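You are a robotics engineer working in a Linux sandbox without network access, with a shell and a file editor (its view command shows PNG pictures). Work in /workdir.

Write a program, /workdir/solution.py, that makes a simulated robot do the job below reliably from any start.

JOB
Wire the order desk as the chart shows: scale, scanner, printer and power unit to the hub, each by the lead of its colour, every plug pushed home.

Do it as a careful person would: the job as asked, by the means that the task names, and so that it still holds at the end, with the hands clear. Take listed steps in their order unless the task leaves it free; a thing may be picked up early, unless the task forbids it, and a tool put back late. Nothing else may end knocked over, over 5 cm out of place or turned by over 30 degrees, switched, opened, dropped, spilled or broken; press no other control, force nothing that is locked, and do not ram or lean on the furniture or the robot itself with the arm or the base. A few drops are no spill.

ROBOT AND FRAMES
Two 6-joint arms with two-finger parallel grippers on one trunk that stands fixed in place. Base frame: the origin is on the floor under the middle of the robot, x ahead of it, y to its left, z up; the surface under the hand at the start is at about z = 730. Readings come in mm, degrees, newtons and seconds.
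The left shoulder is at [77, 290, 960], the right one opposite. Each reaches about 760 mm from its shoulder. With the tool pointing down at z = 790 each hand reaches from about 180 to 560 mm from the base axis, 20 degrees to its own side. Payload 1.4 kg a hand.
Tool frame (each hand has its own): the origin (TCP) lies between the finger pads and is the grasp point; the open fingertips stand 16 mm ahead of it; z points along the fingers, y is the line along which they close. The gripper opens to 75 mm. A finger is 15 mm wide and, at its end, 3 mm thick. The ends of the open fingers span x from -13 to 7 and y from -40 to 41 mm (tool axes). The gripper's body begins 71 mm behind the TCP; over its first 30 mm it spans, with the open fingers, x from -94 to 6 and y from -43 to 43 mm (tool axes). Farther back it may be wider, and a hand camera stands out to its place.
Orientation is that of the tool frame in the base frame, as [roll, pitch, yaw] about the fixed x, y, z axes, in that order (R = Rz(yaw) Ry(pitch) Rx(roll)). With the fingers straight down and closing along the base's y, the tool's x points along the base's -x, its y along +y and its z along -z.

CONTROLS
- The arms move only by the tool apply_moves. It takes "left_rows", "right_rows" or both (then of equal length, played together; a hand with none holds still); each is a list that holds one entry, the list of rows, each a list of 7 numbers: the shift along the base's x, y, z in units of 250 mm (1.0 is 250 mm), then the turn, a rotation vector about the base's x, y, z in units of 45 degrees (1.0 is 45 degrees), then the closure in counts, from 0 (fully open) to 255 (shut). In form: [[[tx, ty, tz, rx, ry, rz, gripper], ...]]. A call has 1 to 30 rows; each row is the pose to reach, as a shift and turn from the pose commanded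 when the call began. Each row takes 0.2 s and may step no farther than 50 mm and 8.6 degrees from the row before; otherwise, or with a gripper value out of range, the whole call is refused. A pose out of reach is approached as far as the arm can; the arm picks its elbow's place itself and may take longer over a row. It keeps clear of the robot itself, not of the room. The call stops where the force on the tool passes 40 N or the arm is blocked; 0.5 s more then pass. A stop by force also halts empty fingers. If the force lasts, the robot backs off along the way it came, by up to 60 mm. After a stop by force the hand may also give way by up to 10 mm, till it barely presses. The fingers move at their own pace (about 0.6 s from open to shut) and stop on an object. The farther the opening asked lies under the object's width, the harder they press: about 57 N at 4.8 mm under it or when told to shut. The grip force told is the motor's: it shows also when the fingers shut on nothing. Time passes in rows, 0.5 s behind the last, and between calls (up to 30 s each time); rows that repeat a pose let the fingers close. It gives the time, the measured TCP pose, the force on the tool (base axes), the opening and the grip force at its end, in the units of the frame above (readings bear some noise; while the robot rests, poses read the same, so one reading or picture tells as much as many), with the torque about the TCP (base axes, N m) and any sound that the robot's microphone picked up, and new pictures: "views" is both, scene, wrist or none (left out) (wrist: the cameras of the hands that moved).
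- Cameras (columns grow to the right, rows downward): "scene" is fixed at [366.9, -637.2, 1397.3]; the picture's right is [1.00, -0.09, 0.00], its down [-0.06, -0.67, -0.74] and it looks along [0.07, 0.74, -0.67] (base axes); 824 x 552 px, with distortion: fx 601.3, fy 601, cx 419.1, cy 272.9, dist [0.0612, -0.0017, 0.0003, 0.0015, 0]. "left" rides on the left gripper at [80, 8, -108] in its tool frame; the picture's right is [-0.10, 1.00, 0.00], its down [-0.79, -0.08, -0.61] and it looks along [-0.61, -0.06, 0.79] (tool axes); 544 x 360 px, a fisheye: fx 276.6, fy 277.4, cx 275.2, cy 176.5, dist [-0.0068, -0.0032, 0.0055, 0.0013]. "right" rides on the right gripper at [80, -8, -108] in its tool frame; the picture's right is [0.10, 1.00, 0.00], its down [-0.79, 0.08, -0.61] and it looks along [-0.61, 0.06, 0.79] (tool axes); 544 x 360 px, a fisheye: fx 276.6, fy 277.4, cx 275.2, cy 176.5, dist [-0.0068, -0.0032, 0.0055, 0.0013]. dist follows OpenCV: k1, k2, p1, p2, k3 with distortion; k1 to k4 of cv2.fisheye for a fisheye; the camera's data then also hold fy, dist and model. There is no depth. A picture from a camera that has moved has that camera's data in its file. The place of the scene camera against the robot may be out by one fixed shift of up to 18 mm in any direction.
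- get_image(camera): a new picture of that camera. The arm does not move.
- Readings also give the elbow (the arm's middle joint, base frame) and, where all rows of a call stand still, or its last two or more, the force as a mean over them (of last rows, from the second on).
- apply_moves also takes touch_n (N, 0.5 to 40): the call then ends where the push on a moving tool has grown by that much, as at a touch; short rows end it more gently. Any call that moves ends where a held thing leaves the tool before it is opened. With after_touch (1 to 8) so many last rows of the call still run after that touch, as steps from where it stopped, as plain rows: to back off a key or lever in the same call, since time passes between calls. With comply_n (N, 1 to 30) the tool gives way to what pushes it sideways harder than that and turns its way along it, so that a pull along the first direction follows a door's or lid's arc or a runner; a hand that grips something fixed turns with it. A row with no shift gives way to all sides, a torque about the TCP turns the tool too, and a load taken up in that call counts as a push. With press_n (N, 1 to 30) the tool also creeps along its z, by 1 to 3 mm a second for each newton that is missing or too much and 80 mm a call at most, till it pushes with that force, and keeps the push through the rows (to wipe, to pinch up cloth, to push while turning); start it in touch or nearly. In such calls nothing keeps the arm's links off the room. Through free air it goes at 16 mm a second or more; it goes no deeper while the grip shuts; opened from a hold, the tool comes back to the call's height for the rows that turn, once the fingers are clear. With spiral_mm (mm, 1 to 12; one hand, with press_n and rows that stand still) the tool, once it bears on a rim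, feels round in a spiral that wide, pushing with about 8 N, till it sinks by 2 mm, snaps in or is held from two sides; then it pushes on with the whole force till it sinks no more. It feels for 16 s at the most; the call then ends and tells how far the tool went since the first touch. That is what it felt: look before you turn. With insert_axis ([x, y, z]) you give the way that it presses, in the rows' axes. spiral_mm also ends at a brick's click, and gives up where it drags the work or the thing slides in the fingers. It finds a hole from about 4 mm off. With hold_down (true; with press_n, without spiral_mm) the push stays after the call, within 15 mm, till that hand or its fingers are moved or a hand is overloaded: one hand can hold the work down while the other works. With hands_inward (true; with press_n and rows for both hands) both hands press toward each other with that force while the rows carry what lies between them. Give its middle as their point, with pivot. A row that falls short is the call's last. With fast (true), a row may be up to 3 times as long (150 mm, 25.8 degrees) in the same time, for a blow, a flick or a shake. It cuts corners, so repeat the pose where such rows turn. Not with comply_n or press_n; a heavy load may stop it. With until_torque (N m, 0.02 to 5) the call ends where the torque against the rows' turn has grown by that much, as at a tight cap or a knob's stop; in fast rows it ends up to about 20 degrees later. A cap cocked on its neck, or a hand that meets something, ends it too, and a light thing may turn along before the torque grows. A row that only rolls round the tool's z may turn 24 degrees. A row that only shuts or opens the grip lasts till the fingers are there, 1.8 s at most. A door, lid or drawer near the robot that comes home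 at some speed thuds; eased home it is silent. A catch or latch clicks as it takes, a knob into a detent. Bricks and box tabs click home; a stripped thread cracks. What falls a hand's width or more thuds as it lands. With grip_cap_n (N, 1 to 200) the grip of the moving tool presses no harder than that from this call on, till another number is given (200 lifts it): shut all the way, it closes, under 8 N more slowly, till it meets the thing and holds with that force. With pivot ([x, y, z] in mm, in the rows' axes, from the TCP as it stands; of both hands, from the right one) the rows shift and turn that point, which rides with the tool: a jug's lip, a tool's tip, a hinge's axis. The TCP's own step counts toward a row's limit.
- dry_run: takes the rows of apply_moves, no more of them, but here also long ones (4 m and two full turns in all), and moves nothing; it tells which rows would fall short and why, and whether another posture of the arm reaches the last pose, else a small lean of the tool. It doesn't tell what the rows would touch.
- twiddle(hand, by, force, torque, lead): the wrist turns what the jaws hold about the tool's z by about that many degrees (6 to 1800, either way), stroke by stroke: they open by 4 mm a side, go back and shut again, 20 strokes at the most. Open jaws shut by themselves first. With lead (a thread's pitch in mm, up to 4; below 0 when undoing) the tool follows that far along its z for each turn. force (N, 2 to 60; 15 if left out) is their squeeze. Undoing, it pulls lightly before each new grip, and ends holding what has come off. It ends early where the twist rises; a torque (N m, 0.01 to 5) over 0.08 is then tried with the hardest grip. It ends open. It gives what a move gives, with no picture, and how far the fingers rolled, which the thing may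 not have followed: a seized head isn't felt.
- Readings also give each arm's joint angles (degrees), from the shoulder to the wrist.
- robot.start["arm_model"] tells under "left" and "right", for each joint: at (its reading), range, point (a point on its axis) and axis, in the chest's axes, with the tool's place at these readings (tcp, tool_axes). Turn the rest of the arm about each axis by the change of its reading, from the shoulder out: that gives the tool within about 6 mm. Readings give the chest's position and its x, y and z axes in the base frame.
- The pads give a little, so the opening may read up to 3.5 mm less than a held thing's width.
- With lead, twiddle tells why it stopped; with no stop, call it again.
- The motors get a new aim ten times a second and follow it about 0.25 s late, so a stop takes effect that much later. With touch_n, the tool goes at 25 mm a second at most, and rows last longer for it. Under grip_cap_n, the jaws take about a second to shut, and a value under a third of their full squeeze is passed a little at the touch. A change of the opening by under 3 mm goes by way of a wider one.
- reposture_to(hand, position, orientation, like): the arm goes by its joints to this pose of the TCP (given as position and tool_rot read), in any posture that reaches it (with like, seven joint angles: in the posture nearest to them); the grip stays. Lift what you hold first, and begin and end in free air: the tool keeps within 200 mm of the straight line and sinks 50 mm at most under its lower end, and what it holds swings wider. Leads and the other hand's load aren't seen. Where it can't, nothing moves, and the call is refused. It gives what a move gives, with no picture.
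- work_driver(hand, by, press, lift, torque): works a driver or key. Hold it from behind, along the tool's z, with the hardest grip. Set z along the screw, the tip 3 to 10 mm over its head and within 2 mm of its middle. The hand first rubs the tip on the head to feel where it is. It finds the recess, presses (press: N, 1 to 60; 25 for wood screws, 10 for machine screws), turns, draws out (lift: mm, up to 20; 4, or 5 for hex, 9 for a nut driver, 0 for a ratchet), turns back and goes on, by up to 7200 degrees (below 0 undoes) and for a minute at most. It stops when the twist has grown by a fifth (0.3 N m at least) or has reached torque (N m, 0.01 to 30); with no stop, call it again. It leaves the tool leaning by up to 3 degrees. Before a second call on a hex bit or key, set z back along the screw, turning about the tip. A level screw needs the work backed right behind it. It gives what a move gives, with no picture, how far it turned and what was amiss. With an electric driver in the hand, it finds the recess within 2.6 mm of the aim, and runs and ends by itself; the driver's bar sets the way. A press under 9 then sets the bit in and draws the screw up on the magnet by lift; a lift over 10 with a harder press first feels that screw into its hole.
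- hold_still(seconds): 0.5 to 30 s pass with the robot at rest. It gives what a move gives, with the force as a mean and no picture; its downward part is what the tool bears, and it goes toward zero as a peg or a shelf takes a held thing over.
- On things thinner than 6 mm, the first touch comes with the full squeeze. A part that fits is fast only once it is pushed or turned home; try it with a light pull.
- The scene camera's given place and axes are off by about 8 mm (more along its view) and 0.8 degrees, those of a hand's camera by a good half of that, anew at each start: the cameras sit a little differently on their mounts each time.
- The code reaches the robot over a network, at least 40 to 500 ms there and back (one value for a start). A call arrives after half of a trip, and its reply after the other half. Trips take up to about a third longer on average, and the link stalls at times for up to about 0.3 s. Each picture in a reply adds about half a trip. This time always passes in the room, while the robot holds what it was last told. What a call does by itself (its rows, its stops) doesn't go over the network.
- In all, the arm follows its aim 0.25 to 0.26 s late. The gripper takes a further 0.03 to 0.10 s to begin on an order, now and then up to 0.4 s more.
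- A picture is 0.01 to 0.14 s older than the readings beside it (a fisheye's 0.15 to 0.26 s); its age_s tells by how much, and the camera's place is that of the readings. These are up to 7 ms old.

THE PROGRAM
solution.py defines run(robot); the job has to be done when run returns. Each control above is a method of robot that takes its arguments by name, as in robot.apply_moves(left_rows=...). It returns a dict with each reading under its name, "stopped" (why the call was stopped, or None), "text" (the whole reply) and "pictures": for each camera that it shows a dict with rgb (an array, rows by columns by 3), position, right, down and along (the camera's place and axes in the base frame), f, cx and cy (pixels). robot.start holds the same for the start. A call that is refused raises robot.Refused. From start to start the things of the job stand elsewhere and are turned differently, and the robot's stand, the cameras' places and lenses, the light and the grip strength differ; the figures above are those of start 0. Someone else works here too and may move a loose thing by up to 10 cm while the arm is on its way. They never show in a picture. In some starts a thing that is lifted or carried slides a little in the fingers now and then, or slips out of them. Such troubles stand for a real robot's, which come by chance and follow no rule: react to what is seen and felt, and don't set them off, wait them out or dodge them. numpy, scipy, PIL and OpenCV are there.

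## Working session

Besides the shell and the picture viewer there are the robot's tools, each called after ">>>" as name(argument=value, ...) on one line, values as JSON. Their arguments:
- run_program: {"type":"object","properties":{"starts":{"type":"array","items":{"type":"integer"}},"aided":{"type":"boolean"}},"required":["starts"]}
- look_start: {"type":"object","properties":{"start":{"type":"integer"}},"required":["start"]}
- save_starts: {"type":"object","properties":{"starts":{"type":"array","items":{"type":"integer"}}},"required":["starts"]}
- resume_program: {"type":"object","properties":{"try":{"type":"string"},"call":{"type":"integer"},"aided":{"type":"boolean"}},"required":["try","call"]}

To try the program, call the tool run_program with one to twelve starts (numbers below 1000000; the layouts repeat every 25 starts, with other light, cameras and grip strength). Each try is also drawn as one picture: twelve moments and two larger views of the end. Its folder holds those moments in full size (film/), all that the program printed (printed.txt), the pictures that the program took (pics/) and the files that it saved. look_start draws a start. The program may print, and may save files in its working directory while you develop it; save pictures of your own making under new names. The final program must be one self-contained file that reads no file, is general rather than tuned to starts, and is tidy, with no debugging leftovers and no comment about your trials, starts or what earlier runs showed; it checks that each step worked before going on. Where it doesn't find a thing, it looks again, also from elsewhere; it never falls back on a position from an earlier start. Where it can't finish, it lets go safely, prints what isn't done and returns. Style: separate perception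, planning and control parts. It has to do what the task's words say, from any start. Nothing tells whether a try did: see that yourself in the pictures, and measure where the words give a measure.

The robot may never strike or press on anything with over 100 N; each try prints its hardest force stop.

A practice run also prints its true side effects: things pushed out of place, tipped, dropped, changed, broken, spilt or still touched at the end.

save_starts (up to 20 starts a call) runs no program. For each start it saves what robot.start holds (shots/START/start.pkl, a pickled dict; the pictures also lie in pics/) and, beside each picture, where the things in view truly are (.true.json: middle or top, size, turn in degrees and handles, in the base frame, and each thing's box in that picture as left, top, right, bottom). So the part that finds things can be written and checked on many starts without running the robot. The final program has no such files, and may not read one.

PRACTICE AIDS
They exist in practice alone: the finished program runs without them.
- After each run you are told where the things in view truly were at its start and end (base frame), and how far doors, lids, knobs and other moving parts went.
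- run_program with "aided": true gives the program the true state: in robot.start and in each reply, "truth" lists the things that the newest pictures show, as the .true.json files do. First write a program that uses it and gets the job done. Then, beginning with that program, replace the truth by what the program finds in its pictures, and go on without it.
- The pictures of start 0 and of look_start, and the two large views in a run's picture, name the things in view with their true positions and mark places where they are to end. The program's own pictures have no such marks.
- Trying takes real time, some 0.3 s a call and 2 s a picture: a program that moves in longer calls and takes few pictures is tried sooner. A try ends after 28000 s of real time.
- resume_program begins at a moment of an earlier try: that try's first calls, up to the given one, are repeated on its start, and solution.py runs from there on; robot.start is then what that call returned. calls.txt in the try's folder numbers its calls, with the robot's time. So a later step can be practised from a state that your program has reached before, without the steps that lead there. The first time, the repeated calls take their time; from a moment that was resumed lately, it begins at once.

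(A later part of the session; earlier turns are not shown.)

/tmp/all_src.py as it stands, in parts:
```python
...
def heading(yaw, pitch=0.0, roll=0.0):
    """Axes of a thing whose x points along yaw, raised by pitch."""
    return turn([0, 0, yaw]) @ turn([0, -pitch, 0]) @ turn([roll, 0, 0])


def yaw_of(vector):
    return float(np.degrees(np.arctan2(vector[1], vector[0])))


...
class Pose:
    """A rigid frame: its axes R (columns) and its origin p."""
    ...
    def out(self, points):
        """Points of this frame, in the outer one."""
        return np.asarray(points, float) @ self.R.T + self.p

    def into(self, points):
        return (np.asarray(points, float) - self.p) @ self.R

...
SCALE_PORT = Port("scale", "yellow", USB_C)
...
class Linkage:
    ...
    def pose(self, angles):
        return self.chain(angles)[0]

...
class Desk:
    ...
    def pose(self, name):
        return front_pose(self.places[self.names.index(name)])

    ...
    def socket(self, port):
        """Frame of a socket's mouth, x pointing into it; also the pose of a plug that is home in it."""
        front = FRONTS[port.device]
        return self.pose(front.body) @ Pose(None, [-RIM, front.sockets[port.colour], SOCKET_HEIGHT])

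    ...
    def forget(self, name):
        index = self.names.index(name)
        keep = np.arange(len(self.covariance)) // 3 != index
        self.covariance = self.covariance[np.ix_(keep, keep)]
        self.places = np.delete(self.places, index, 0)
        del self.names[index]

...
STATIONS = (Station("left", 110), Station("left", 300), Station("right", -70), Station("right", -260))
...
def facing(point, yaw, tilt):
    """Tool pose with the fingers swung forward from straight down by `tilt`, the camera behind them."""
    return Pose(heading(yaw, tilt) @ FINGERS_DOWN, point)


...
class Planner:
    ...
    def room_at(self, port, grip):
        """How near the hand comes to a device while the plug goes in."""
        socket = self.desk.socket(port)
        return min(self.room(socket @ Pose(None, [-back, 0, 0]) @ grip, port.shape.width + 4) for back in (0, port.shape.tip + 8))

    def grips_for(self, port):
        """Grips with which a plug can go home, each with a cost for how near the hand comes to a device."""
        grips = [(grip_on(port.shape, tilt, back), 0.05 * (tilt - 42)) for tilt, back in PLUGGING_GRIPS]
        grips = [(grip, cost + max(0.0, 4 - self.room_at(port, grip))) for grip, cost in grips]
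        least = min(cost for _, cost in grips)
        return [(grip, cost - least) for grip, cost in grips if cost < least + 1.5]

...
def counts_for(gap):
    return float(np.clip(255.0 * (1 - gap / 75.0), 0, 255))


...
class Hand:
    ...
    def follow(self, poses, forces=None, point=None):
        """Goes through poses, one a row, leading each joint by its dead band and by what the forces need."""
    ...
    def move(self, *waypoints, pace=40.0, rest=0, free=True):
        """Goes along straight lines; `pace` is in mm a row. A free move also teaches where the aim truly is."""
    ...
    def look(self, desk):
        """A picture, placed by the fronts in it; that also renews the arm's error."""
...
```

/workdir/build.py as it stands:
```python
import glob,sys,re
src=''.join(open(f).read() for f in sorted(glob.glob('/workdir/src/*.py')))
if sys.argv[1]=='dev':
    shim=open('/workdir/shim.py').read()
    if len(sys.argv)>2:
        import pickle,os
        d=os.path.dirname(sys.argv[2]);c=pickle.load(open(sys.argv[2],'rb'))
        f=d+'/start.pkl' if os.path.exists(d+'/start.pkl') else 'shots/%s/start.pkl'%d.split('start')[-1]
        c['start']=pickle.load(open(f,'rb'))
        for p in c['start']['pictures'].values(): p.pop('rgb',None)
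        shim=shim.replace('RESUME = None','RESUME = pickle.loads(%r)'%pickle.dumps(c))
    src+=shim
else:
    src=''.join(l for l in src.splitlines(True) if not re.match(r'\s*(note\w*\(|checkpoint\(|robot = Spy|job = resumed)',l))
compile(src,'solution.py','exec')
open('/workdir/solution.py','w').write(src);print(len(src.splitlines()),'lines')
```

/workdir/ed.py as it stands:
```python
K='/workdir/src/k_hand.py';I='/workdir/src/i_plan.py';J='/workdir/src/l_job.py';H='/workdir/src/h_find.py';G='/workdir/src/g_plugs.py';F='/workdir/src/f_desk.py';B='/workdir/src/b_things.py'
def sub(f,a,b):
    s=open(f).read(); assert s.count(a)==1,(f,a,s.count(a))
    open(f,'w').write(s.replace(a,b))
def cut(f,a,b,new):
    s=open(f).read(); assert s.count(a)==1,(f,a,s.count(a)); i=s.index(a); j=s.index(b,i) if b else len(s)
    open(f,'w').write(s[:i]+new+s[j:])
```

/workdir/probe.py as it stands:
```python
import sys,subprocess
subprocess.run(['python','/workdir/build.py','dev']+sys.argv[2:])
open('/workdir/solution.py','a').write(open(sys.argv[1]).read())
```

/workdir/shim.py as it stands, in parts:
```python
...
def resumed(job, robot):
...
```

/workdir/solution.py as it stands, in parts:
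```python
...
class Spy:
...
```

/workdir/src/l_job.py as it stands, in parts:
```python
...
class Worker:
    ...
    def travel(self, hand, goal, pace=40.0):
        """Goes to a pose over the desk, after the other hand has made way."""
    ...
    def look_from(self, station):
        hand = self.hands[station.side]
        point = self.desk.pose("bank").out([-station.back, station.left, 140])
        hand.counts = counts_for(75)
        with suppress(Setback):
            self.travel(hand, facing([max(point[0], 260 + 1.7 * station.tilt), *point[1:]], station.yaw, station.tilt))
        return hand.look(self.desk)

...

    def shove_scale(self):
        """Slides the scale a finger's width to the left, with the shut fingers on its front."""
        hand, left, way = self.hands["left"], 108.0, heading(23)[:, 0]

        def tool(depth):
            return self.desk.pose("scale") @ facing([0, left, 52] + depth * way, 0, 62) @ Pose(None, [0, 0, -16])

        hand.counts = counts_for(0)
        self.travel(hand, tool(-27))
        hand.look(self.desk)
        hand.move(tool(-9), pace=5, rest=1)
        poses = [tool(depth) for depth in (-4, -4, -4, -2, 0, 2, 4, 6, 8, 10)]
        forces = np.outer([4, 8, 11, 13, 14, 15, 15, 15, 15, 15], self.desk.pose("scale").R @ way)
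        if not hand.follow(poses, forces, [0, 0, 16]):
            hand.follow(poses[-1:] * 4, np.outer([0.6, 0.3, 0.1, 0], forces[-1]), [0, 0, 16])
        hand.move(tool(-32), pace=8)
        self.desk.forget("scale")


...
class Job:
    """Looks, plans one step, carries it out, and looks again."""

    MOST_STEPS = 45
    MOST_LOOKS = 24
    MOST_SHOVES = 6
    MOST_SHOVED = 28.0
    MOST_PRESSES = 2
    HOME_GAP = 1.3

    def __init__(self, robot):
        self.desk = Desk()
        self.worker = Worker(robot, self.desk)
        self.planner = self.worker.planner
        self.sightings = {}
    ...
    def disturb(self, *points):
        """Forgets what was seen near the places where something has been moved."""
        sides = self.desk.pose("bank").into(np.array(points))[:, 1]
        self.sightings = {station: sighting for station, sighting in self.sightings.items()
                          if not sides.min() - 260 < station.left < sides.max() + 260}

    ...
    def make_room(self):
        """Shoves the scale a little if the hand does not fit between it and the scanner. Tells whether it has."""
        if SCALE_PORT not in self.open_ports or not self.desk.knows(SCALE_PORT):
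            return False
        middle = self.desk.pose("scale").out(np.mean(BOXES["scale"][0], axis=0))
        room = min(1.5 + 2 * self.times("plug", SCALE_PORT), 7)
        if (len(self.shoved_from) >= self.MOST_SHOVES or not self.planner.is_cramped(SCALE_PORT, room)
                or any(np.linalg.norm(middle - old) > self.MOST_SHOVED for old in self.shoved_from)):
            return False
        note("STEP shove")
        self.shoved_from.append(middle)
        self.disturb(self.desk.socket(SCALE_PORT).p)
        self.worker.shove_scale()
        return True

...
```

>>> resume_program(try="030_start129", call=23)

```text
start 129: the program ran to its end; ended at 59 s after 18 calls; force stops 1, the hardest at 40 N; side effects: none; picture: runs/032_start129/film.png
truly, at the start (base frame, mm): red lead middle [337.0, 201.0, 733.0]; red plug middle [432.0, 208.0, 736.0], turned -108.0 degrees; red plug middle [408.0, 140.0, 735.0], turned -108.0 degrees; yellow lead middle [350.0, 362.0, 732.0]; yellow plug middle [442.0, 455.0, 734.0], turned -87.0 degrees; yellow plug middle [452.0, 279.0, 735.0], turned -87.0 degrees; blue lead middle [262.0, -57.0, 732.0]; blue plug middle [366.0, -140.0, 736.0], turned -87.0 degrees; blue plug middle [358.0, 36.0, 736.0], turned -87.0 degrees; white lead middle [401.0, -8.0, 733.0]; white plug middle [492.0, -30.0, 736.0], turned -82.0 degrees; white plug middle [482.0, 41.0, 736.0], turned -82.0 degrees; postal scale middle [622.0, 408.0, 768.0], turned -61.0 degrees; slip printer middle [657.0, -185.0, 794.0], turned -106.0 degrees
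truly, at the end (base frame, mm): red lead middle [337.0, 201.0, 733.0]; red plug middle [432.0, 208.0, 736.0], turned -108.0 degrees; red plug middle [408.0, 140.0, 735.0], turned -108.0 degrees; yellow lead middle [350.0, 362.0, 732.0]; yellow plug middle [442.0, 455.0, 734.0], turned -87.0 degrees; yellow plug middle [452.0, 279.0, 735.0], turned -87.0 degrees; blue lead middle [262.0, -57.0, 732.0]; blue plug middle [366.0, -140.0, 736.0], turned -87.0 degrees; blue plug middle [358.0, 36.0, 736.0], turned -87.0 degrees; white lead middle [401.0, -8.0, 733.0]; white plug middle [492.0, -30.0, 736.0], turned -82.0 degrees; white plug middle [482.0, 41.0, 736.0], turned -82.0 degrees; postal scale middle [636.0, 427.0, 768.0], turned -70.0 degrees; slip printer middle [657.0, -185.0, 794.0], turned -106.0 degrees
-4 4 [ -4.6 105.9  54.4] [-0.4 -0.6  0. ] None
-4 8 [ -3.5 106.4  55. ] [-0.3 -0.8  0.1] None
-4 11 [ -3.2 107.1  55.7] [-0.5 -0.8 -0. ] None
-2 13 [ -2.9 107.4  55.8] [-0.4 -0.8  0.1] None
0 14 [ -0.3 110.7  56.7] [-1.2 -0.8  0. ] None
2 15 [  4.3 116.3  58. ] [-1.5 -0.7  0.3] None
4 15 [  4.7 116.6  57.7] [-1.7 -0.8  0.2] None
6 15 [  5.1 117.   57.7] [-1.6 -0.8  0.2] None
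8 15 [  2.8 118.7  51.4] [-1.3  1.2  0.2] stopped in row 1 (left hand):
```

```bash
cd /workdir && tail -13 runs/032_start129/log.txt | cut -c1-170
```

```text
    #29 t=47 l 10 [502.9, 399.3, 785.5] F [-0.8, -1.1, 1.4] gap 0.0 
   look #30 l {'scanner': 5, 'scale': 23} [-0.4  -2.01 -0.08 -3.7  -0.07  8.33]
    #31 t=49 l 6 [517.1, 411.1, 781.0] F [-1.3, -0.5, -0.9] gap 0.0 
    #32 t=50 l 1 [519.9, 414.8, 783.4] F [-6.8, -4.5, 3.3] gap 0.0 
    #33 t=51 l 1 [520.6, 415.7, 784.0] F [-10.9, -8.1, 2.2] gap 0.0 
    #34 t=52 l 1 [520.7, 416.4, 784.7] F [-14.3, -10.9, 3.7] gap 0.0 
    #35 t=53 l 1 [520.8, 416.8, 784.8] F [-15.4, -11.3, 3.7] gap 0.0 
    #36 t=54 l 1 [521.9, 420.7, 785.7] F [-11.8, -10.7, 1.2] gap 0.0 
    #37 t=54 l 1 [523.9, 427.6, 787.0] F [-15.1, -11.3, 3.6] gap 0.0 
    #38 t=56 l 1 [524.2, 428.0, 786.7] F [-15.3, -11.3, 4.3] gap 0.0 
    #39 t=56 l 1 [524.4, 428.5, 786.7] F [-18.6, -12.9, 6.4] gap 0.0 
    #40 t=58 l 1 [521.8, 429.3, 780.9] F [-0.1, 0.2, -0.4] gap 0.0 ['stopped in row 1 (left hand): the force on the tool passed its limit at 40 N (the readings are from a
    #41 t=59 l 5 [506.0, 401.1, 788.3] F [1.6, 0.0, -1.5] gap 0.0 
```

```bash
cd /workdir && cat > /tmp/p3.py <<'EOF'

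def run(robot):
    robot = Spy(robot); job = resumed(Job(robot), robot); self = job.worker
    for left, up in VAR:
        for st in (STATIONS[1], STATIONS[0]): self.look_from(st)
        hand, way = self.hands["left"], heading(23)[:, 0]
        S = self.desk.pose("scale"); print('scale', S.p.round(1), round(yaw_of(S.R[:, 0]), 1), 'room %.1f' % max(self.planner.room_at(SCALE_PORT, g) for g, _ in self.planner.grips_for(SCALE_PORT)))
        if left is None: break
        def tool(depth):
            return self.desk.pose("scale") @ facing([0, left, 52] + depth * way, 0, 62) @ Pose(None, [0, 0, -16])
        hand.counts = counts_for(0)
        self.travel(hand, tool(-27)); hand.look(self.desk)
        hand.move(tool(-9), pace=5, rest=1)
        poses = [tool(depth) for depth in (-4, -4, -4, -2, 0, 2, 4, 6, 8, 10)]
        forces = np.outer([4, 8, 11, 13, 14, 15, 15, 15, 15, 15], self.desk.pose("scale").R @ way + [0, 0, up])
        st = hand.follow(poses, forces, [0, 0, 16])
        print(left, up, self.desk.pose("scale").into(hand.tool.out([0, 0, 16])).round(1), st and st[:30])
        if not st: hand.follow(poses[-1:] * 4, np.outer([0.6, 0.3, 0.1, 0], forces[-1]), [0, 0, 16])
        hand.move(tool(-32), pace=8)
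        self.desk.forget("scale")
VAR = [(130, 0.3), (130, 0.3), (108, 0.3), (None, 0)]
EOF
python probe.py /tmp/p3.py runs/030_start129/ck_23.pkl
```

```text
2699 lines
```

>>> resume_program(try="030_start129", call=23)

```text
start 129: the program ran to its end; ended at 95 s after 35 calls; force stops 0; side effects: none; picture: runs/033_start129/film.png
truly, at the start (base frame, mm): red lead middle [337.0, 201.0, 733.0]; red plug middle [432.0, 208.0, 736.0], turned -108.0 degrees; red plug middle [408.0, 140.0, 735.0], turned -108.0 degrees; yellow lead middle [350.0, 362.0, 732.0]; yellow plug middle [442.0, 455.0, 734.0], turned -87.0 degrees; yellow plug middle [452.0, 279.0, 735.0], turned -87.0 degrees; blue lead middle [262.0, -57.0, 732.0]; blue plug middle [366.0, -140.0, 736.0], turned -87.0 degrees; blue plug middle [358.0, 36.0, 736.0], turned -87.0 degrees; white lead middle [401.0, -8.0, 733.0]; white plug middle [492.0, -30.0, 736.0], turned -82.0 degrees; white plug middle [482.0, 41.0, 736.0], turned -82.0 degrees; postal scale middle [622.0, 408.0, 768.0], turned -61.0 degrees; slip printer middle [657.0, -185.0, 794.0], turned -106.0 degrees
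truly, at the end (base frame, mm): red lead middle [337.0, 201.0, 733.0]; red plug middle [432.0, 208.0, 736.0], turned -108.0 degrees; red plug middle [408.0, 140.0, 735.0], turned -108.0 degrees; yellow lead middle [350.0, 362.0, 732.0]; yellow plug middle [442.0, 455.0, 734.0], turned -87.0 degrees; yellow plug middle [452.0, 279.0, 735.0], turned -87.0 degrees; blue lead middle [262.0, -57.0, 732.0]; blue plug middle [366.0, -140.0, 736.0], turned -87.0 degrees; blue plug middle [358.0, 36.0, 736.0], turned -87.0 degrees; white lead middle [401.0, -8.0, 733.0]; white plug middle [492.0, -30.0, 736.0], turned -82.0 degrees; white plug middle [482.0, 41.0, 736.0], turned -82.0 degrees; slip printer middle [657.0, -185.0, 794.0], turned -106.0 degrees; postal scale middle [654.0, 454.0, 768.0], turned -87.0 degrees
scale [575.8 325.4 730. ] 23.9 room -6.9
130 0.3 [ 75.5 169.7 166.4] None
scale [570.5 346.5 730. ] 16.4 room 12.3
130 0.3 [ 76.6 176.1 181.3] None
scale [568.8 363.5 730. ] 10.6 room 12.3
108 0.3 [ 76.6 157.  173.6] None
scale [569.6 388.  730. ] 2.6 room 12.3
```

```bash
cd /workdir && grep " l 10 " runs/033_start129/log.txt | cut -c1-170
```

```text
    #29 t=47 l 10 [494.8, 419.4, 786.3] F [-0.7, -1.2, 1.3] gap 0.0 
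    #32 t=52 l 10 [567.2, 503.2, 889.8] F [0.7, 0.3, -0.1] gap 0.0 
    #42 t=69 l 10 [584.4, 530.1, 904.4] F [-0.3, -0.6, -1.4] gap 0.0 
    #45 t=75 l 10 [392.5, 400.6, 861.4] F [-3.1, -0.6, -0.5] gap 74.9 
    #52 t=86 l 10 [604.7, 526.2, 896.9] F [1.7, 0.4, -1.6] gap 0.0 
    #55 t=92 l 10 [391.3, 401.7, 860.1] F [0.0, -0.7, 0.2] gap 74.9 
```

```bash
cd /workdir && sed -i 's/^VAR = .*/VAR = [(128, 0), (128, 0), (128, 0), (None, 0)]/' /tmp/p3.py && python probe.py /tmp/p3.py runs/030_start129/ck_23.pkl
```

```text
2699 lines
```

>>> resume_program(try="030_start129", call=23)

```text
start 129: the program ran to its end; ended at 94 s after 35 calls; force stops 0; side effects: none; picture: runs/034_start129/film.png
truly, at the start (base frame, mm): red lead middle [337.0, 201.0, 733.0]; red plug middle [432.0, 208.0, 736.0], turned -108.0 degrees; red plug middle [408.0, 140.0, 735.0], turned -108.0 degrees; yellow lead middle [350.0, 362.0, 732.0]; yellow plug middle [442.0, 455.0, 734.0], turned -87.0 degrees; yellow plug middle [452.0, 279.0, 735.0], turned -87.0 degrees; blue lead middle [262.0, -57.0, 732.0]; blue plug middle [366.0, -140.0, 736.0], turned -87.0 degrees; blue plug middle [358.0, 36.0, 736.0], turned -87.0 degrees; white lead middle [401.0, -8.0, 733.0]; white plug middle [492.0, -30.0, 736.0], turned -82.0 degrees; white plug middle [482.0, 41.0, 736.0], turned -82.0 degrees; postal scale middle [622.0, 408.0, 768.0], turned -61.0 degrees; slip printer middle [657.0, -185.0, 794.0], turned -106.0 degrees
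truly, at the end (base frame, mm): red lead middle [337.0, 201.0, 733.0]; red plug middle [432.0, 208.0, 736.0], turned -108.0 degrees; red plug middle [408.0, 140.0, 735.0], turned -108.0 degrees; yellow lead middle [350.0, 362.0, 732.0]; yellow plug middle [442.0, 455.0, 734.0], turned -87.0 degrees; yellow plug middle [452.0, 279.0, 735.0], turned -87.0 degrees; blue lead middle [262.0, -57.0, 732.0]; blue plug middle [366.0, -140.0, 736.0], turned -87.0 degrees; blue plug middle [358.0, 36.0, 736.0], turned -87.0 degrees; white lead middle [401.0, -8.0, 733.0]; white plug middle [492.0, -30.0, 736.0], turned -82.0 degrees; white plug middle [482.0, 41.0, 736.0], turned -82.0 degrees; slip printer middle [657.0, -185.0, 794.0], turned -106.0 degrees; postal scale middle [657.0, 452.0, 768.0], turned -87.0 degrees
scale [575.8 325.4 730. ] 23.8 room -6.8
128 0 [ 15.9 148.5  63. ] None
scale [572.9 343.4 730. ] 17.2 room 12.3
128 0 [ 16.1 153.5  63.7] None
scale [571.6 363.2 730. ] 10.2 room 12.3
128 0 [ 21.9 158.4  71.2] None
scale [572.5 385.2 730. ] 2.7 room 12.3
```

```bash
cd /workdir && grep " l 10 " runs/034_start129/log.txt | cut -c1-170
```

```text
    #29 t=47 l 10 [495.0, 417.5, 786.0] F [-0.7, -0.9, 0.9] gap 0.0 
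    #32 t=52 l 10 [521.8, 461.3, 791.7] F [-8.6, -8.0, 0.0] gap 0.0 
    #42 t=68 l 10 [534.5, 489.3, 793.1] F [-11.2, -7.1, -2.2] gap 0.0 
    #45 t=74 l 10 [393.3, 400.5, 862.5] F [-0.5, -0.1, 0.5] gap 74.9 
    #49 t=80 l 10 [514.2, 470.7, 788.1] F [0.1, -0.8, 0.0] gap 0.0 
    #52 t=85 l 10 [555.1, 519.0, 800.5] F [-8.6, -4.1, -1.5] gap 0.0 
    #55 t=91 l 10 [390.9, 402.4, 861.2] F [0.1, 0.0, -0.5] gap 74.9 
```

```bash
cd /workdir && sed -i 's/^VAR = .*/VAR = [(126, 0), (126, 0), (126, 0), (None, 0)]/; s/(-4, -4, -4, -2, 0, 2, 4, 6, 8, 10)/(-4, -4, -4, -2, 0, 2, 4, 5.5, 7, 8)/; s/\[4, 8, 11, 13, 14, 15, 15, 15, 15, 15\]/[4, 7, 9, 10.5, 11.5, 12, 12, 12, 12, 12]/' /tmp/p3.py && python probe.py /tmp/p3.py runs/030_start129/ck_23.pkl
```

```text
2699 lines
```

>>> resume_program(try="030_start129", call=23)

```text
start 129: the program ran to its end; ended at 94 s after 35 calls; force stops 0; side effects: none; picture: runs/035_start129/film.png
truly, at the start (base frame, mm): red lead middle [337.0, 201.0, 733.0]; red plug middle [432.0, 208.0, 736.0], turned -108.0 degrees; red plug middle [408.0, 140.0, 735.0], turned -108.0 degrees; yellow lead middle [350.0, 362.0, 732.0]; yellow plug middle [442.0, 455.0, 734.0], turned -87.0 degrees; yellow plug middle [452.0, 279.0, 735.0], turned -87.0 degrees; blue lead middle [262.0, -57.0, 732.0]; blue plug middle [366.0, -140.0, 736.0], turned -87.0 degrees; blue plug middle [358.0, 36.0, 736.0], turned -87.0 degrees; white lead middle [401.0, -8.0, 733.0]; white plug middle [492.0, -30.0, 736.0], turned -82.0 degrees; white plug middle [482.0, 41.0, 736.0], turned -82.0 degrees; postal scale middle [622.0, 408.0, 768.0], turned -61.0 degrees; slip printer middle [657.0, -185.0, 794.0], turned -106.0 degrees
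truly, at the end (base frame, mm): red lead middle [337.0, 201.0, 733.0]; red plug middle [432.0, 208.0, 736.0], turned -108.0 degrees; red plug middle [408.0, 140.0, 735.0], turned -108.0 degrees; yellow lead middle [350.0, 362.0, 732.0]; yellow plug middle [442.0, 455.0, 734.0], turned -87.0 degrees; yellow plug middle [452.0, 279.0, 735.0], turned -87.0 degrees; blue lead middle [262.0, -57.0, 732.0]; blue plug middle [366.0, -140.0, 736.0], turned -87.0 degrees; blue plug middle [358.0, 36.0, 736.0], turned -87.0 degrees; white lead middle [401.0, -8.0, 733.0]; white plug middle [492.0, -30.0, 736.0], turned -82.0 degrees; white plug middle [482.0, 41.0, 736.0], turned -82.0 degrees; postal scale middle [642.0, 432.0, 768.0], turned -74.0 degrees; slip printer middle [657.0, -185.0, 794.0], turned -106.0 degrees
scale [575.9 325.4 730. ] 23.9 room -6.9
126 0 [  2.6 130.4  56.4] None
scale [575.7 330.6 730. ] 21.9 room -1.8
126 0 [  2.8 134.   55.9] None
scale [575.3 336.  730. ] 19.9 room 4.0
126 0 [  8.6 138.3  57.6] None
scale [575.1 347.5 730. ] 15.7 room 12.3
```

```bash
cd /workdir && grep " l 10 " runs/035_start129/log.txt | cut -c1-170
```

```text
    #29 t=47 l 10 [496.0, 416.4, 785.7] F [-0.8, -1.2, 1.4] gap 0.0 
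    #32 t=52 l 10 [516.9, 440.2, 785.5] F [-20.1, -13.5, 8.2] gap 0.0 
    #39 t=64 l 10 [498.0, 421.2, 784.7] F [-1.6, -0.1, 1.0] gap 0.0 
    #42 t=68 l 10 [519.3, 449.6, 784.8] F [-20.6, -12.2, 7.2] gap 0.0 
    #45 t=74 l 10 [391.6, 399.5, 861.4] F [-1.1, -0.6, 0.1] gap 74.9 
    #52 t=85 l 10 [527.3, 464.0, 786.8] F [-9.8, -7.1, 0.5] gap 0.0 
    #55 t=91 l 10 [390.9, 403.2, 859.8] F [-1.8, -0.3, 0.8] gap 74.9 
```

```bash
cd /workdir && cat > /tmp/e7.py <<'EOF'
from ed import *
sub(J, "    def shove_scale(self):", "    def shove_scale(self, force):")
sub(J, '"left"], 108.0, heading', '"left"], 126.0, heading')
sub(J, "(-4, -4, -4, -2, 0, 2, 4, 6, 8, 10)", "(-4, -4, -4, -2, 0, 2, 4, 5.5, 7, 8)")
sub(J, "np.outer([4, 8, 11, 13, 14, 15, 15, 15, 15, 15], self", "np.outer(force * np.r_[0.3, 0.6, 0.75, 0.87, 0.95, np.ones(5)], self")
sub(J, """        self.shoved_from.append(middle)
        self.disturb(self.desk.socket(SCALE_PORT).p)
        self.worker.shove_scale()
""", """        self.shoved_from.append(middle)
        self.disturb(self.desk.socket(SCALE_PORT).p)
        self.worker.shove_scale(min(11.5 + 0.8 * len(self.shoved_from), 14.5))
""")
sub(J, "MOST_SHOVED = 28.0", "MOST_SHOVED = 27.0")
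EOF
PYTHONPATH=/workdir python /tmp/e7.py && python build.py dev && cp -r src src_036
```

```text
2699 lines
```

>>> run_program(starts=[154,162,151,157,128,133,135,136,140,145,146,148])

```text
start 154: the program ran to its end; ended at 575 s after 391 calls; force stops 1, the hardest at 40 N; side effects: none; picture: runs/036_start154/film.png
truly, at the start (base frame, mm): red lead middle [337.0, 201.0, 733.0]; red plug middle [432.0, 208.0, 736.0], turned -108.0 degrees; red plug middle [408.0, 140.0, 735.0], turned -108.0 degrees; yellow lead middle [350.0, 362.0, 732.0]; yellow plug middle [442.0, 455.0, 734.0], turned -87.0 degrees; yellow plug middle [452.0, 279.0, 735.0], turned -87.0 degrees; blue lead middle [262.0, -57.0, 732.0]; blue plug middle [366.0, -140.0, 736.0], turned -87.0 degrees; blue plug middle [358.0, 36.0, 736.0], turned -87.0 degrees; white lead middle [401.0, -8.0, 733.0]; white plug middle [492.0, -30.0, 736.0], turned -82.0 degrees; white plug middle [482.0, 41.0, 736.0], turned -82.0 degrees; slip printer middle [657.0, -185.0, 794.0], turned -106.0 degrees
truly, at the end (base frame, mm): red lead middle [435.0, 204.0, 757.0]; red plug middle [523.0, 241.0, 770.0], turned -89.0 degrees; red plug middle [520.0, 169.0, 769.0], turned -90.0 degrees; yellow lead middle [448.0, 220.0, 749.0]; yellow plug middle [558.0, 326.0, 770.0], turned -71.0 degrees; yellow plug middle [521.0, 123.0, 770.0], turned -90.0 degrees; blue lead middle [451.0, -17.0, 748.0]; blue plug middle [571.0, -115.0, 770.0], turned -105.0 degrees; blue plug middle [523.0, 77.0, 770.0], turned -90.0 degrees; white lead middle [435.0, -6.0, 760.0]; white plug middle [521.0, -41.0, 770.0], turned -90.0 degrees; white plug middle [521.0, 31.0, 770.0],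 turned -90.0 degrees; slip printer middle [657.0, -185.0, 794.0], turned -106.0 degrees; postal scale middle [635.0, 423.0, 768.0], turned -70.0 degrees
1 setbacks; All eight plugs are home.

start 162: the program ran to its end; ended at 458 s after 310 calls; force stops 0; side effects: none; picture: runs/036_start162/film.png
truly, at the start (base frame, mm): red lead middle [387.0, 130.0, 733.0]; red plug middle [483.0, 121.0, 736.0], turned -117.0 degrees; red plug middle [447.0, 58.0, 735.0], turned -117.0 degrees; yellow lead middle [344.0, 296.0, 732.0]; yellow plug middle [449.0, 374.0, 734.0], turned -96.0 degrees; yellow plug middle [433.0, 199.0, 735.0], turned -96.0 degrees; blue lead middle [373.0, -111.0, 732.0]; blue plug middle [471.0, -201.0, 736.0], turned -92.0 degrees; blue plug middle [475.0, -25.0, 736.0], turned -92.0 degrees; white lead middle [412.0, -102.0, 733.0]; white plug middle [492.0, -151.0, 736.0], turned -99.0 degrees; white plug middle [503.0, -80.0, 736.0], turned -99.0 degrees; postal scale middle [637.0, 340.0, 768.0], turned -84.0 degrees
truly, at the end (base frame, mm): red lead middle [435.0, 155.0, 756.0]; red plug middle [523.0, 191.0, 770.0], turned -90.0 degrees; red plug middle [520.0, 119.0, 769.0], turned -90.0 degrees; yellow lead middle [438.0, 174.0, 748.0]; yellow plug middle [540.0, 273.0, 770.0], turned -86.0 degrees; yellow plug middle [520.0, 73.0, 770.0], turned -90.0 degrees; blue lead middle [430.0, -70.0, 748.0]; blue plug middle [529.0, -163.0, 769.0], turned -88.0 degrees; blue plug middle [523.0, 27.0, 770.0], turned -90.0 degrees; white lead middle [435.0, -54.0, 758.0]; white plug middle [521.0, -91.0, 770.0], turned -90.0 degrees; white plug middle [521.0, -19.0, 770.0], turned -90.0 degrees;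 slip printer middle [633.0, -203.0, 794.0], turned -88.0 degrees; postal scale middle [642.0, 343.0, 768.0], turned -86.0 degrees
0 setbacks; All eight plugs are home.

start 151: the program ran to its end; ended at 617 s after 319 calls; force stops 1, the hardest at 40 N; side effects: none; picture: runs/036_start151/film.png
truly, at the start (base frame, mm): red lead middle [307.0, -57.0, 736.0]; red plug middle [405.0, -50.0, 736.0], turned -109.0 degrees; red plug middle [374.0, -120.0, 735.0], turned -107.0 degrees; yellow lead middle [244.0, 230.0, 732.0]; yellow plug middle [342.0, 317.0, 734.0], turned -91.0 degrees; yellow plug middle [341.0, 141.0, 735.0], turned -91.0 degrees; blue lead middle [266.0, -309.0, 732.0]; blue plug middle [378.0, -381.0, 736.0], turned -82.0 degrees; blue plug middle [352.0, -207.0, 736.0], turned -82.0 degrees; white lead middle [310.0, -58.0, 733.0]; white plug middle [407.0, -84.0, 736.0], turned -87.0 degrees; white plug middle [384.0, -12.0, 736.0], turned -83.0 degrees; slip printer middle [563.0, -307.0, 794.0], turned -84.0 degrees; postal scale middle [576.0, 231.0, 768.0], turned -91.0 degrees
truly, at the end (base frame, mm): red lead middle [335.0, 55.0, 757.0]; red plug middle [423.0, 91.0, 770.0], turned -90.0 degrees; red plug middle [420.0, 19.0, 770.0], turned -90.0 degrees; yellow lead middle [354.0, 78.0, 749.0]; yellow plug middle [469.0, 168.0, 770.0], turned -91.0 degrees; yellow plug middle [420.0, -27.0, 770.0], turned -90.0 degrees; blue lead middle [347.0, -181.0, 749.0]; blue plug middle [457.0, -273.0, 770.0], turned -84.0 degrees; blue plug middle [422.0, -73.0, 770.0], turned -90.0 degrees; white lead middle [335.0, -155.0, 758.0]; white plug middle [421.0, -191.0, 770.0], turned -90.0 degrees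; white plug middle [421.0, -119.0, 770.0], turned -90.0 degrees; slip printer middle [563.0, -307.0, 794.0], turned -84.0 degrees; postal scale middle [576.0, 231.0, 768.0], turned -91.0 degrees
2 setbacks; All eight plugs are home.

start 157: the program ran to its end; ended at 659 s after 436 calls; force stops 1, the hardest at 40 N; side effects: none; picture: runs/036_start157/film.png
truly, at the start (base frame, mm): red lead middle [325.0, 70.0, 733.0]; red plug middle [406.0, 119.0, 736.0], turned -81.0 degrees; red plug middle [416.0, 48.0, 735.0], turned -81.0 degrees; yellow lead middle [214.0, 81.0, 732.0]; yellow plug middle [288.0, 189.0, 734.0], turned -77.0 degrees; yellow plug middle [330.0, 18.0, 735.0], turned -77.0 degrees; blue lead middle [305.0, -373.0, 732.0]; blue plug middle [424.0, -433.0, 736.0], turned -75.0 degrees; blue plug middle [380.0, -263.0, 736.0], turned -75.0 degrees; white lead middle [332.0, -44.0, 733.0]; white plug middle [414.0, -89.0, 736.0], turned -96.0 degrees; white plug middle [422.0, -18.0, 736.0], turned -96.0 degrees; slip printer middle [568.0, -311.0, 794.0], turned -92.0 degrees; postal scale middle [563.0, 253.0, 768.0], turned -78.0 degrees
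truly, at the end (base frame, mm): red lead middle [385.0, 55.0, 758.0]; red plug middle [473.0, 91.0, 770.0], turned -90.0 degrees; red plug middle [470.0, 19.0, 770.0], turned -90.0 degrees; yellow lead middle [379.0, 64.0, 749.0]; yellow plug middle [474.0, 169.0, 770.0], turned -78.0 degrees; yellow plug middle [470.0, -27.0, 770.0], turned -90.0 degrees; blue lead middle [376.0, -175.0, 748.0]; blue plug middle [467.0, -263.0, 770.0], turned -92.0 degrees; blue plug middle [472.0, -73.0, 770.0], turned -90.0 degrees; white lead middle [387.0, -153.0, 752.0]; white plug middle [471.0, -191.0, 770.0], turned -90.0 degrees; white plug middle [471.0, -119.0, 770.0], turned -91.0 degrees; postal scale middle [564.0, 254.0, 768.0], turned -78.0 degrees; slip printer middle [568.0, -311.0, 794.0], turned -92.0 degrees
2 setbacks; All eight plugs are home.

start 128: the program ran to its end; ended at 710 s after 385 calls; force stops 0; side effects: none; picture: runs/036_start128/film.png
truly, at the start (base frame, mm): red lead middle [408.0, 231.0, 734.0]; red plug middle [461.0, 312.0, 736.0], turned -54.0 degrees; red plug middle [501.0, 244.0, 735.0], turned -59.0 degrees; yellow lead middle [407.0, 350.0, 732.0]; yellow plug middle [457.0, 470.0, 734.0], turned -65.0 degrees; yellow plug middle [534.0, 312.0, 735.0], turned -64.0 degrees; blue lead middle [344.0, -190.0, 732.0]; blue plug middle [450.0, -272.0, 736.0], turned -87.0 degrees; blue plug middle [439.0, -96.0, 736.0], turned -87.0 degrees; white lead middle [390.0, -19.0, 733.0]; white plug middle [473.0, -63.0, 736.0], turned -95.0 degrees; white plug middle [480.0, 9.0, 736.0], turned -95.0 degrees
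truly, at the end (base frame, mm): red lead middle [498.0, 160.0, 766.0]; red plug middle [522.0, 240.0, 770.0], turned -89.0 degrees; red plug middle [520.0, 169.0, 770.0], turned -90.0 degrees; yellow lead middle [457.0, 228.0, 753.0]; yellow plug middle [575.0, 321.0, 770.0], turned -92.0 degrees; yellow plug middle [518.0, 121.0, 772.0], turned -86.0 degrees; blue lead middle [450.0, -18.0, 749.0]; blue plug middle [567.0, -117.0, 770.0], turned -105.0 degrees; blue plug middle [523.0, 77.0, 770.0], turned -90.0 degrees; white lead middle [435.0, -5.0, 760.0]; white plug middle [521.0, -41.0, 770.0], turned -91.0 degrees; white plug middle [521.0, 31.0, 770.0], turned -91.0 degrees; slip printer middle [654.0, -187.0, 794.0], turned -105.0 degrees; postal scale middle [683.0, 382.0, 768.0], turned -92.0 degrees
3 setbacks; All eight plugs are home.

start 133: the program ran to its end; ended at 612 s after 337 calls; force stops 0; side effects: none; picture: runs/036_start133/film.png
truly, at the start (base frame, mm): red lead middle [295.0, 66.0, 733.0]; red plug middle [355.0, 141.0, 736.0], turned -61.0 degrees; red plug middle [388.0, 77.0, 735.0], turned -60.0 degrees; yellow lead middle [313.0, 287.0, 732.0]; yellow plug middle [402.0, 384.0, 734.0], turned -85.0 degrees; yellow plug middle [419.0, 209.0, 735.0], turned -85.0 degrees; blue lead middle [277.0, -255.0, 732.0]; blue plug middle [407.0, -283.0, 736.0], turned -61.0 degrees; blue plug middle [321.0, -129.0, 736.0], turned -61.0 degrees; white lead middle [335.0, -66.0, 733.0]; white plug middle [426.0, -87.0, 736.0], turned -80.0 degrees; white plug middle [414.0, -16.0, 736.0], turned -80.0 degrees; postal scale middle [566.0, 339.0, 768.0], turned -88.0 degrees; slip printer middle [587.0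, -212.0, 794.0], turned -88.0 degrees
truly, at the end (base frame, mm): red lead middle [385.0, 154.0, 757.0]; red plug middle [472.0, 191.0, 770.0], turned -90.0 degrees; red plug middle [470.0, 119.0, 770.0], turned -90.0 degrees; yellow lead middle [374.0, 171.0, 749.0]; yellow plug middle [462.0, 272.0, 770.0], turned -88.0 degrees; yellow plug middle [471.0, 73.0, 770.0], turned -90.0 degrees; blue lead middle [384.0, -76.0, 748.0]; blue plug middle [483.0, -172.0, 770.0], turned -87.0 degrees; blue plug middle [473.0, 27.0, 770.0], turned -90.0 degrees; white lead middle [385.0, -54.0, 759.0]; white plug middle [471.0, -91.0, 770.0], turned -90.0 degrees; white plug middle [471.0, -19.0, 770.0], turned -90.0 degrees; postal scale middle [566.0, 339.0, 768.0], turned -88.0 degrees; slip printer middle [587.0, -212.0, 794.0], turned -88.0 degrees
2 setbacks; All eight plugs are home.

start 135: the program ran to its end; ended at 345 s after 245 calls; force stops 0; side effects: none; picture: runs/036_start135/film.png
truly, at the start (base frame, mm): red lead middle [383.0, -57.0, 733.0]; red plug middle [459.0, 2.0, 736.0], turned -74.0 degrees; red plug middle [475.0, -68.0, 735.0], turned -74.0 degrees; yellow lead middle [367.0, 139.0, 732.0]; yellow plug middle [414.0, 261.0, 734.0], turned -63.0 degrees; yellow plug middle [494.0, 104.0, 735.0], turned -63.0 degrees; blue lead middle [384.0, -329.0, 732.0]; blue plug middle [476.0, -425.0, 736.0], turned -95.0 degrees; blue plug middle [492.0, -250.0, 736.0], turned -95.0 degrees; white lead middle [359.0, -125.0, 734.0]; white plug middle [445.0, -178.0, 736.0], turned -105.0 degrees; white plug middle [445.0, -90.0, 737.0], turned -89.0 degrees; slip printer middle [613.0, -369.0, 794.0], turned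 -92.0 degrees; postal scale middle [638.0, 197.0, 768.0], turned -81.0 degrees
truly, at the end (base frame, mm): red lead middle [435.0, 5.0, 757.0]; red plug middle [523.0, 41.0, 770.0], turned -89.0 degrees; red plug middle [520.0, -31.0, 769.0], turned -90.0 degrees; yellow lead middle [439.0, 19.0, 749.0]; yellow plug middle [543.0, 117.0, 770.0], turned -81.0 degrees; yellow plug middle [521.0, -77.0, 770.0], turned -90.0 degrees; blue lead middle [423.0, -220.0, 748.0]; blue plug middle [512.0, -322.0, 770.0], turned -92.0 degrees; blue plug middle [523.0, -123.0, 770.0], turned -90.0 degrees; white lead middle [435.0, -203.0, 759.0]; white plug middle [521.0, -241.0, 770.0], turned -90.0 degrees; white plug middle [521.0, -169.0, 770.0], turned -91.0 degrees; slip printer middle [613.0, -369.0, 794.0], turned -92.0 degrees; postal scale middle [638.0, 197.0, 768.0], turned -81.0 degrees
0 setbacks; All eight plugs are home.

start 136: the program ran to its end; ended at 445 s after 296 calls; force stops 1, the hardest at 40 N; side effects: none; picture: runs/036_start136/film.png
truly, at the start (base frame, mm): red lead middle [284.0, 51.0, 733.0]; red plug middle [375.0, 78.0, 736.0], turned -96.0 degrees; red plug middle [366.0, 6.0, 735.0], turned -96.0 degrees; yellow lead middle [327.0, 300.0, 732.0]; yellow plug middle [418.0, 395.0, 734.0], turned -86.0 degrees; yellow plug middle [432.0, 219.0, 735.0], turned -86.0 degrees; blue lead middle [243.0, -229.0, 733.0]; blue plug middle [352.0, -307.0, 736.0], turned -84.0 degrees; blue plug middle [333.0, -131.0, 736.0], turned -84.0 degrees; white lead middle [343.0, -134.0, 733.0]; white plug middle [437.0, -133.0, 736.0], turned -67.0 degrees; white plug middle [409.0, -67.0, 736.0], turned -67.0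 degrees; slip printer middle [554.0, -268.0, 794.0], turned -101.0 degrees; postal scale middle [592.0, 306.0, 768.0], turned -74.0 degrees
truly, at the end (base frame, mm): red lead middle [385.0, 104.0, 759.0]; red plug middle [473.0, 141.0, 770.0], turned -90.0 degrees; red plug middle [471.0, 69.0, 770.0], turned -90.0 degrees; yellow lead middle [399.0, 126.0, 748.0]; yellow plug middle [510.0, 229.0, 770.0], turned -79.0 degrees; yellow plug middle [470.0, 23.0, 770.0], turned -90.0 degrees; blue lead middle [369.0, -107.0, 749.0]; blue plug middle [461.0, -205.0, 770.0], turned -101.0 degrees; blue plug middle [472.0, -23.0, 770.0], turned -90.0 degrees; white lead middle [385.0, -104.0, 759.0]; white plug middle [471.0, -141.0, 770.0], turned -90.0 degrees; white plug middle [471.0, -69.0, 770.0], turned -90.0 degrees; slip printer middle [554.0, -268.0, 794.0], turned -101.0 degrees; postal scale middle [602.0, 312.0, 768.0], turned -79.0 degrees
1 setbacks; All eight plugs are home.

start 140: the program ran to its end; ended at 646 s after 337 calls; force stops 0; side effects: none; picture: runs/036_start140/film.png
truly, at the start (base frame, mm): red lead middle [370.0, 97.0, 733.0]; red plug middle [470.0, 94.0, 736.0], turned -120.0 degrees; red plug middle [432.0, 33.0, 735.0], turned -120.0 degrees; yellow lead middle [304.0, 258.0, 732.0]; yellow plug middle [423.0, 313.0, 734.0], turned -107.0 degrees; yellow plug middle [372.0, 145.0, 735.0], turned -107.0 degrees; blue lead middle [339.0, -200.0, 732.0]; blue plug middle [399.0, -319.0, 736.0], turned -112.0 degrees; blue plug middle [465.0, -155.0, 736.0], turned -112.0 degrees; white lead middle [370.0, -40.0, 733.0]; white plug middle [438.0, -105.0, 736.0], turned -111.0 degrees; white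 plug middle [464.0, -38.0, 736.0], turned -111.0 degrees; postal scale middle [607.0, 272.0, 768.0], turned -90.0 degrees
truly, at the end (base frame, mm): red lead middle [435.0, 93.0, 759.0]; red plug middle [523.0, 141.0, 770.0], turned -90.0 degrees; red plug middle [520.0, 69.0, 770.0], turned -90.0 degrees; yellow lead middle [417.0, 113.0, 750.0]; yellow plug middle [501.0, 209.0, 770.0], turned -90.0 degrees; yellow plug middle [520.0, 23.0, 771.0], turned -90.0 degrees; blue lead middle [423.0, -114.0, 752.0]; blue plug middle [519.0, -209.0, 770.0], turned -93.0 degrees; blue plug middle [522.0, -23.0, 770.0], turned -90.0 degrees; white lead middle [436.0, -103.0, 754.0]; white plug middle [521.0, -141.0, 770.0], turned -90.0 degrees; white plug middle [521.0, -69.0, 770.0], turned -90.0 degrees; postal scale middle [607.0, 272.0, 768.0], turned -90.0 degrees; slip printer middle [618.0, -259.0, 794.0], turned -94.0 degrees
1 setbacks; All eight plugs are home.

start 145: the program ran to its end; ended at 745 s after 426 calls; force stops 0; side effects: none; picture: runs/036_start145/film.png
truly, at the start (base frame, mm): red lead middle [345.0, 21.0, 733.0]; red plug middle [440.0, 11.0, 736.0], turned -118.0 degrees; red plug middle [405.0, -51.0, 735.0], turned -117.0 degrees; yellow lead middle [366.0, 164.0, 732.0]; yellow plug middle [460.0, 256.0, 734.0], turned -88.0 degrees; yellow plug middle [468.0, 80.0, 735.0], turned -88.0 degrees; blue lead middle [333.0, -287.0, 734.0]; blue plug middle [389.0, -409.0, 736.0], turned -114.0 degrees; blue plug middle [460.0, -248.0, 736.0], turned -114.0 degrees; white lead middle [340.0, -201.0, 733.0]; white plug middle [433.0, -192.0, 737.0], turned -63.0 degrees; white plug middle [400.0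, -128.0, 736.0], turned -61.0 degrees; slip printer middle [640.0, -358.0, 794.0], turned -87.0 degrees; postal scale middle [623.0, 192.0, 768.0], turned -81.0 degrees
truly, at the end (base frame, mm): red lead middle [435.0, 5.0, 758.0]; red plug middle [523.0, 41.0, 770.0], turned -90.0 degrees; red plug middle [520.0, -31.0, 770.0], turned -90.0 degrees; yellow lead middle [430.0, 14.0, 749.0]; yellow plug middle [528.0, 112.0, 770.0], turned -81.0 degrees; yellow plug middle [520.0, -77.0, 770.0], turned -90.0 degrees; blue lead middle [434.0, -224.0, 748.0]; blue plug middle [535.0, -318.0, 770.0], turned -87.0 degrees; blue plug middle [522.0, -123.0, 770.0], turned -90.0 degrees; white lead middle [435.0, -206.0, 757.0]; white plug middle [521.0, -241.0, 770.0], turned -90.0 degrees; white plug middle [521.0, -169.0, 770.0], turned -90.0 degrees; postal scale middle [623.0, 192.0, 768.0], turned -81.0 degrees; slip printer middle [640.0, -358.0, 794.0], turned -87.0 degrees
1 setbacks; All eight plugs are home.

start 146: the program ran to its end; ended at 451 s after 281 calls; force stops 0; side effects: none; picture: runs/036_start146/film.png
truly, at the start (base frame, mm): red lead middle [321.0, 79.0, 733.0]; red plug middle [402.0, 131.0, 736.0], turned -79.0 degrees; red plug middle [413.0, 60.0, 735.0], turned -79.0 degrees; yellow lead middle [354.0, 257.0, 732.0]; yellow plug middle [433.0, 362.0, 734.0], turned -79.0 degrees; yellow plug middle [468.0, 190.0, 735.0], turned -79.0 degrees; blue lead middle [319.0, -220.0, 732.0]; blue plug middle [447.0, -256.0, 736.0], turned -64.0 degrees; blue plug middle [371.0, -98.0, 736.0], turned -64.0 degrees; white lead middle [382.0, -8.0, 733.0]; white plug middle [467.0, -48.0, 736.0], turned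 -93.0 degrees; white plug middle [470.0, 23.0, 736.0], turned -93.0 degrees; postal scale middle [646.0, 332.0, 768.0], turned -85.0 degrees; slip printer middle [626.0, -204.0, 794.0], turned -86.0 degrees
truly, at the end (base frame, mm): red lead middle [435.0, 154.0, 759.0]; red plug middle [523.0, 191.0, 770.0], turned -90.0 degrees; red plug middle [520.0, 119.0, 770.0], turned -90.0 degrees; yellow lead middle [442.0, 173.0, 750.0]; yellow plug middle [549.0, 268.0, 770.0], turned -88.0 degrees; yellow plug middle [520.0, 73.0, 770.0], turned -90.0 degrees; blue lead middle [427.0, -72.0, 748.0]; blue plug middle [521.0, -167.0, 770.0], turned -86.0 degrees; blue plug middle [523.0, 27.0, 770.0], turned -90.0 degrees; white lead middle [435.0, -54.0, 759.0]; white plug middle [521.0, -91.0, 770.0], turned -90.0 degrees; white plug middle [521.0, -19.0, 770.0], turned -90.0 degrees; slip printer middle [626.0, -204.0, 794.0], turned -86.0 degrees; postal scale middle [652.0, 335.0, 768.0], turned -88.0 degrees
0 setbacks; All eight plugs are home.

start 148: the program ran to its end; ended at 792 s after 397 calls; force stops 0; side effects: none; picture: runs/036_start148/film.png
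truly, at the start (base frame, mm): red lead middle [311.0, 50.0, 734.0]; red plug middle [339.0, 142.0, 736.0], turned -42.0 degrees; red plug middle [411.0, 76.0, 735.0], turned -55.0 degrees; yellow lead middle [320.0, 302.0, 732.0]; yellow plug middle [414.0, 393.0, 734.0], turned -88.0 degrees; yellow plug middle [421.0, 217.0, 735.0], turned -88.0 degrees; blue lead middle [299.0, -178.0, 732.0]; blue plug middle [390.0, -275.0, 736.0], turned -96.0 degrees; blue plug middle [408.0, -100.0, 736.0], turned -96.0 degrees; white lead middle [313.0, 31.0, 734.0]; white plug middle [365.0, -42.0, 736.0], turned -119.0 degrees; white plug middle [409.0, 15.0, 737.0], turned -118.0 degrees; postal scale middle [563.0, 340.0, 768.0], turned -85.0 degrees; slip printer middle [574.0, -227.0, 794.0], turned -109.0 degrees
truly, at the end (base frame, mm): red lead middle [385.0, 154.0, 757.0]; red plug middle [472.0, 191.0, 770.0], turned -90.0 degrees; red plug middle [471.0, 119.0, 770.0], turned -90.0 degrees; yellow lead middle [375.0, 169.0, 749.0]; yellow plug middle [463.0, 268.0, 770.0], turned -85.0 degrees; yellow plug middle [470.0, 73.0, 771.0], turned -90.0 degrees; blue lead middle [384.0, -55.0, 749.0]; blue plug middle [491.0, -153.0, 769.0], turned -109.0 degrees; blue plug middle [472.0, 27.0, 770.0], turned -90.0 degrees; white lead middle [385.0, -54.0, 757.0]; white plug middle [471.0, -91.0, 770.0], turned -90.0 degrees; white plug middle [471.0, -19.0, 770.0], turned -90.0 degrees; postal scale middle [563.0, 340.0, 768.0], turned -85.0 degrees; slip printer middle [574.0, -227.0, 794.0], turned -109.0 degrees
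2 setbacks; All eight plugs are home.
```

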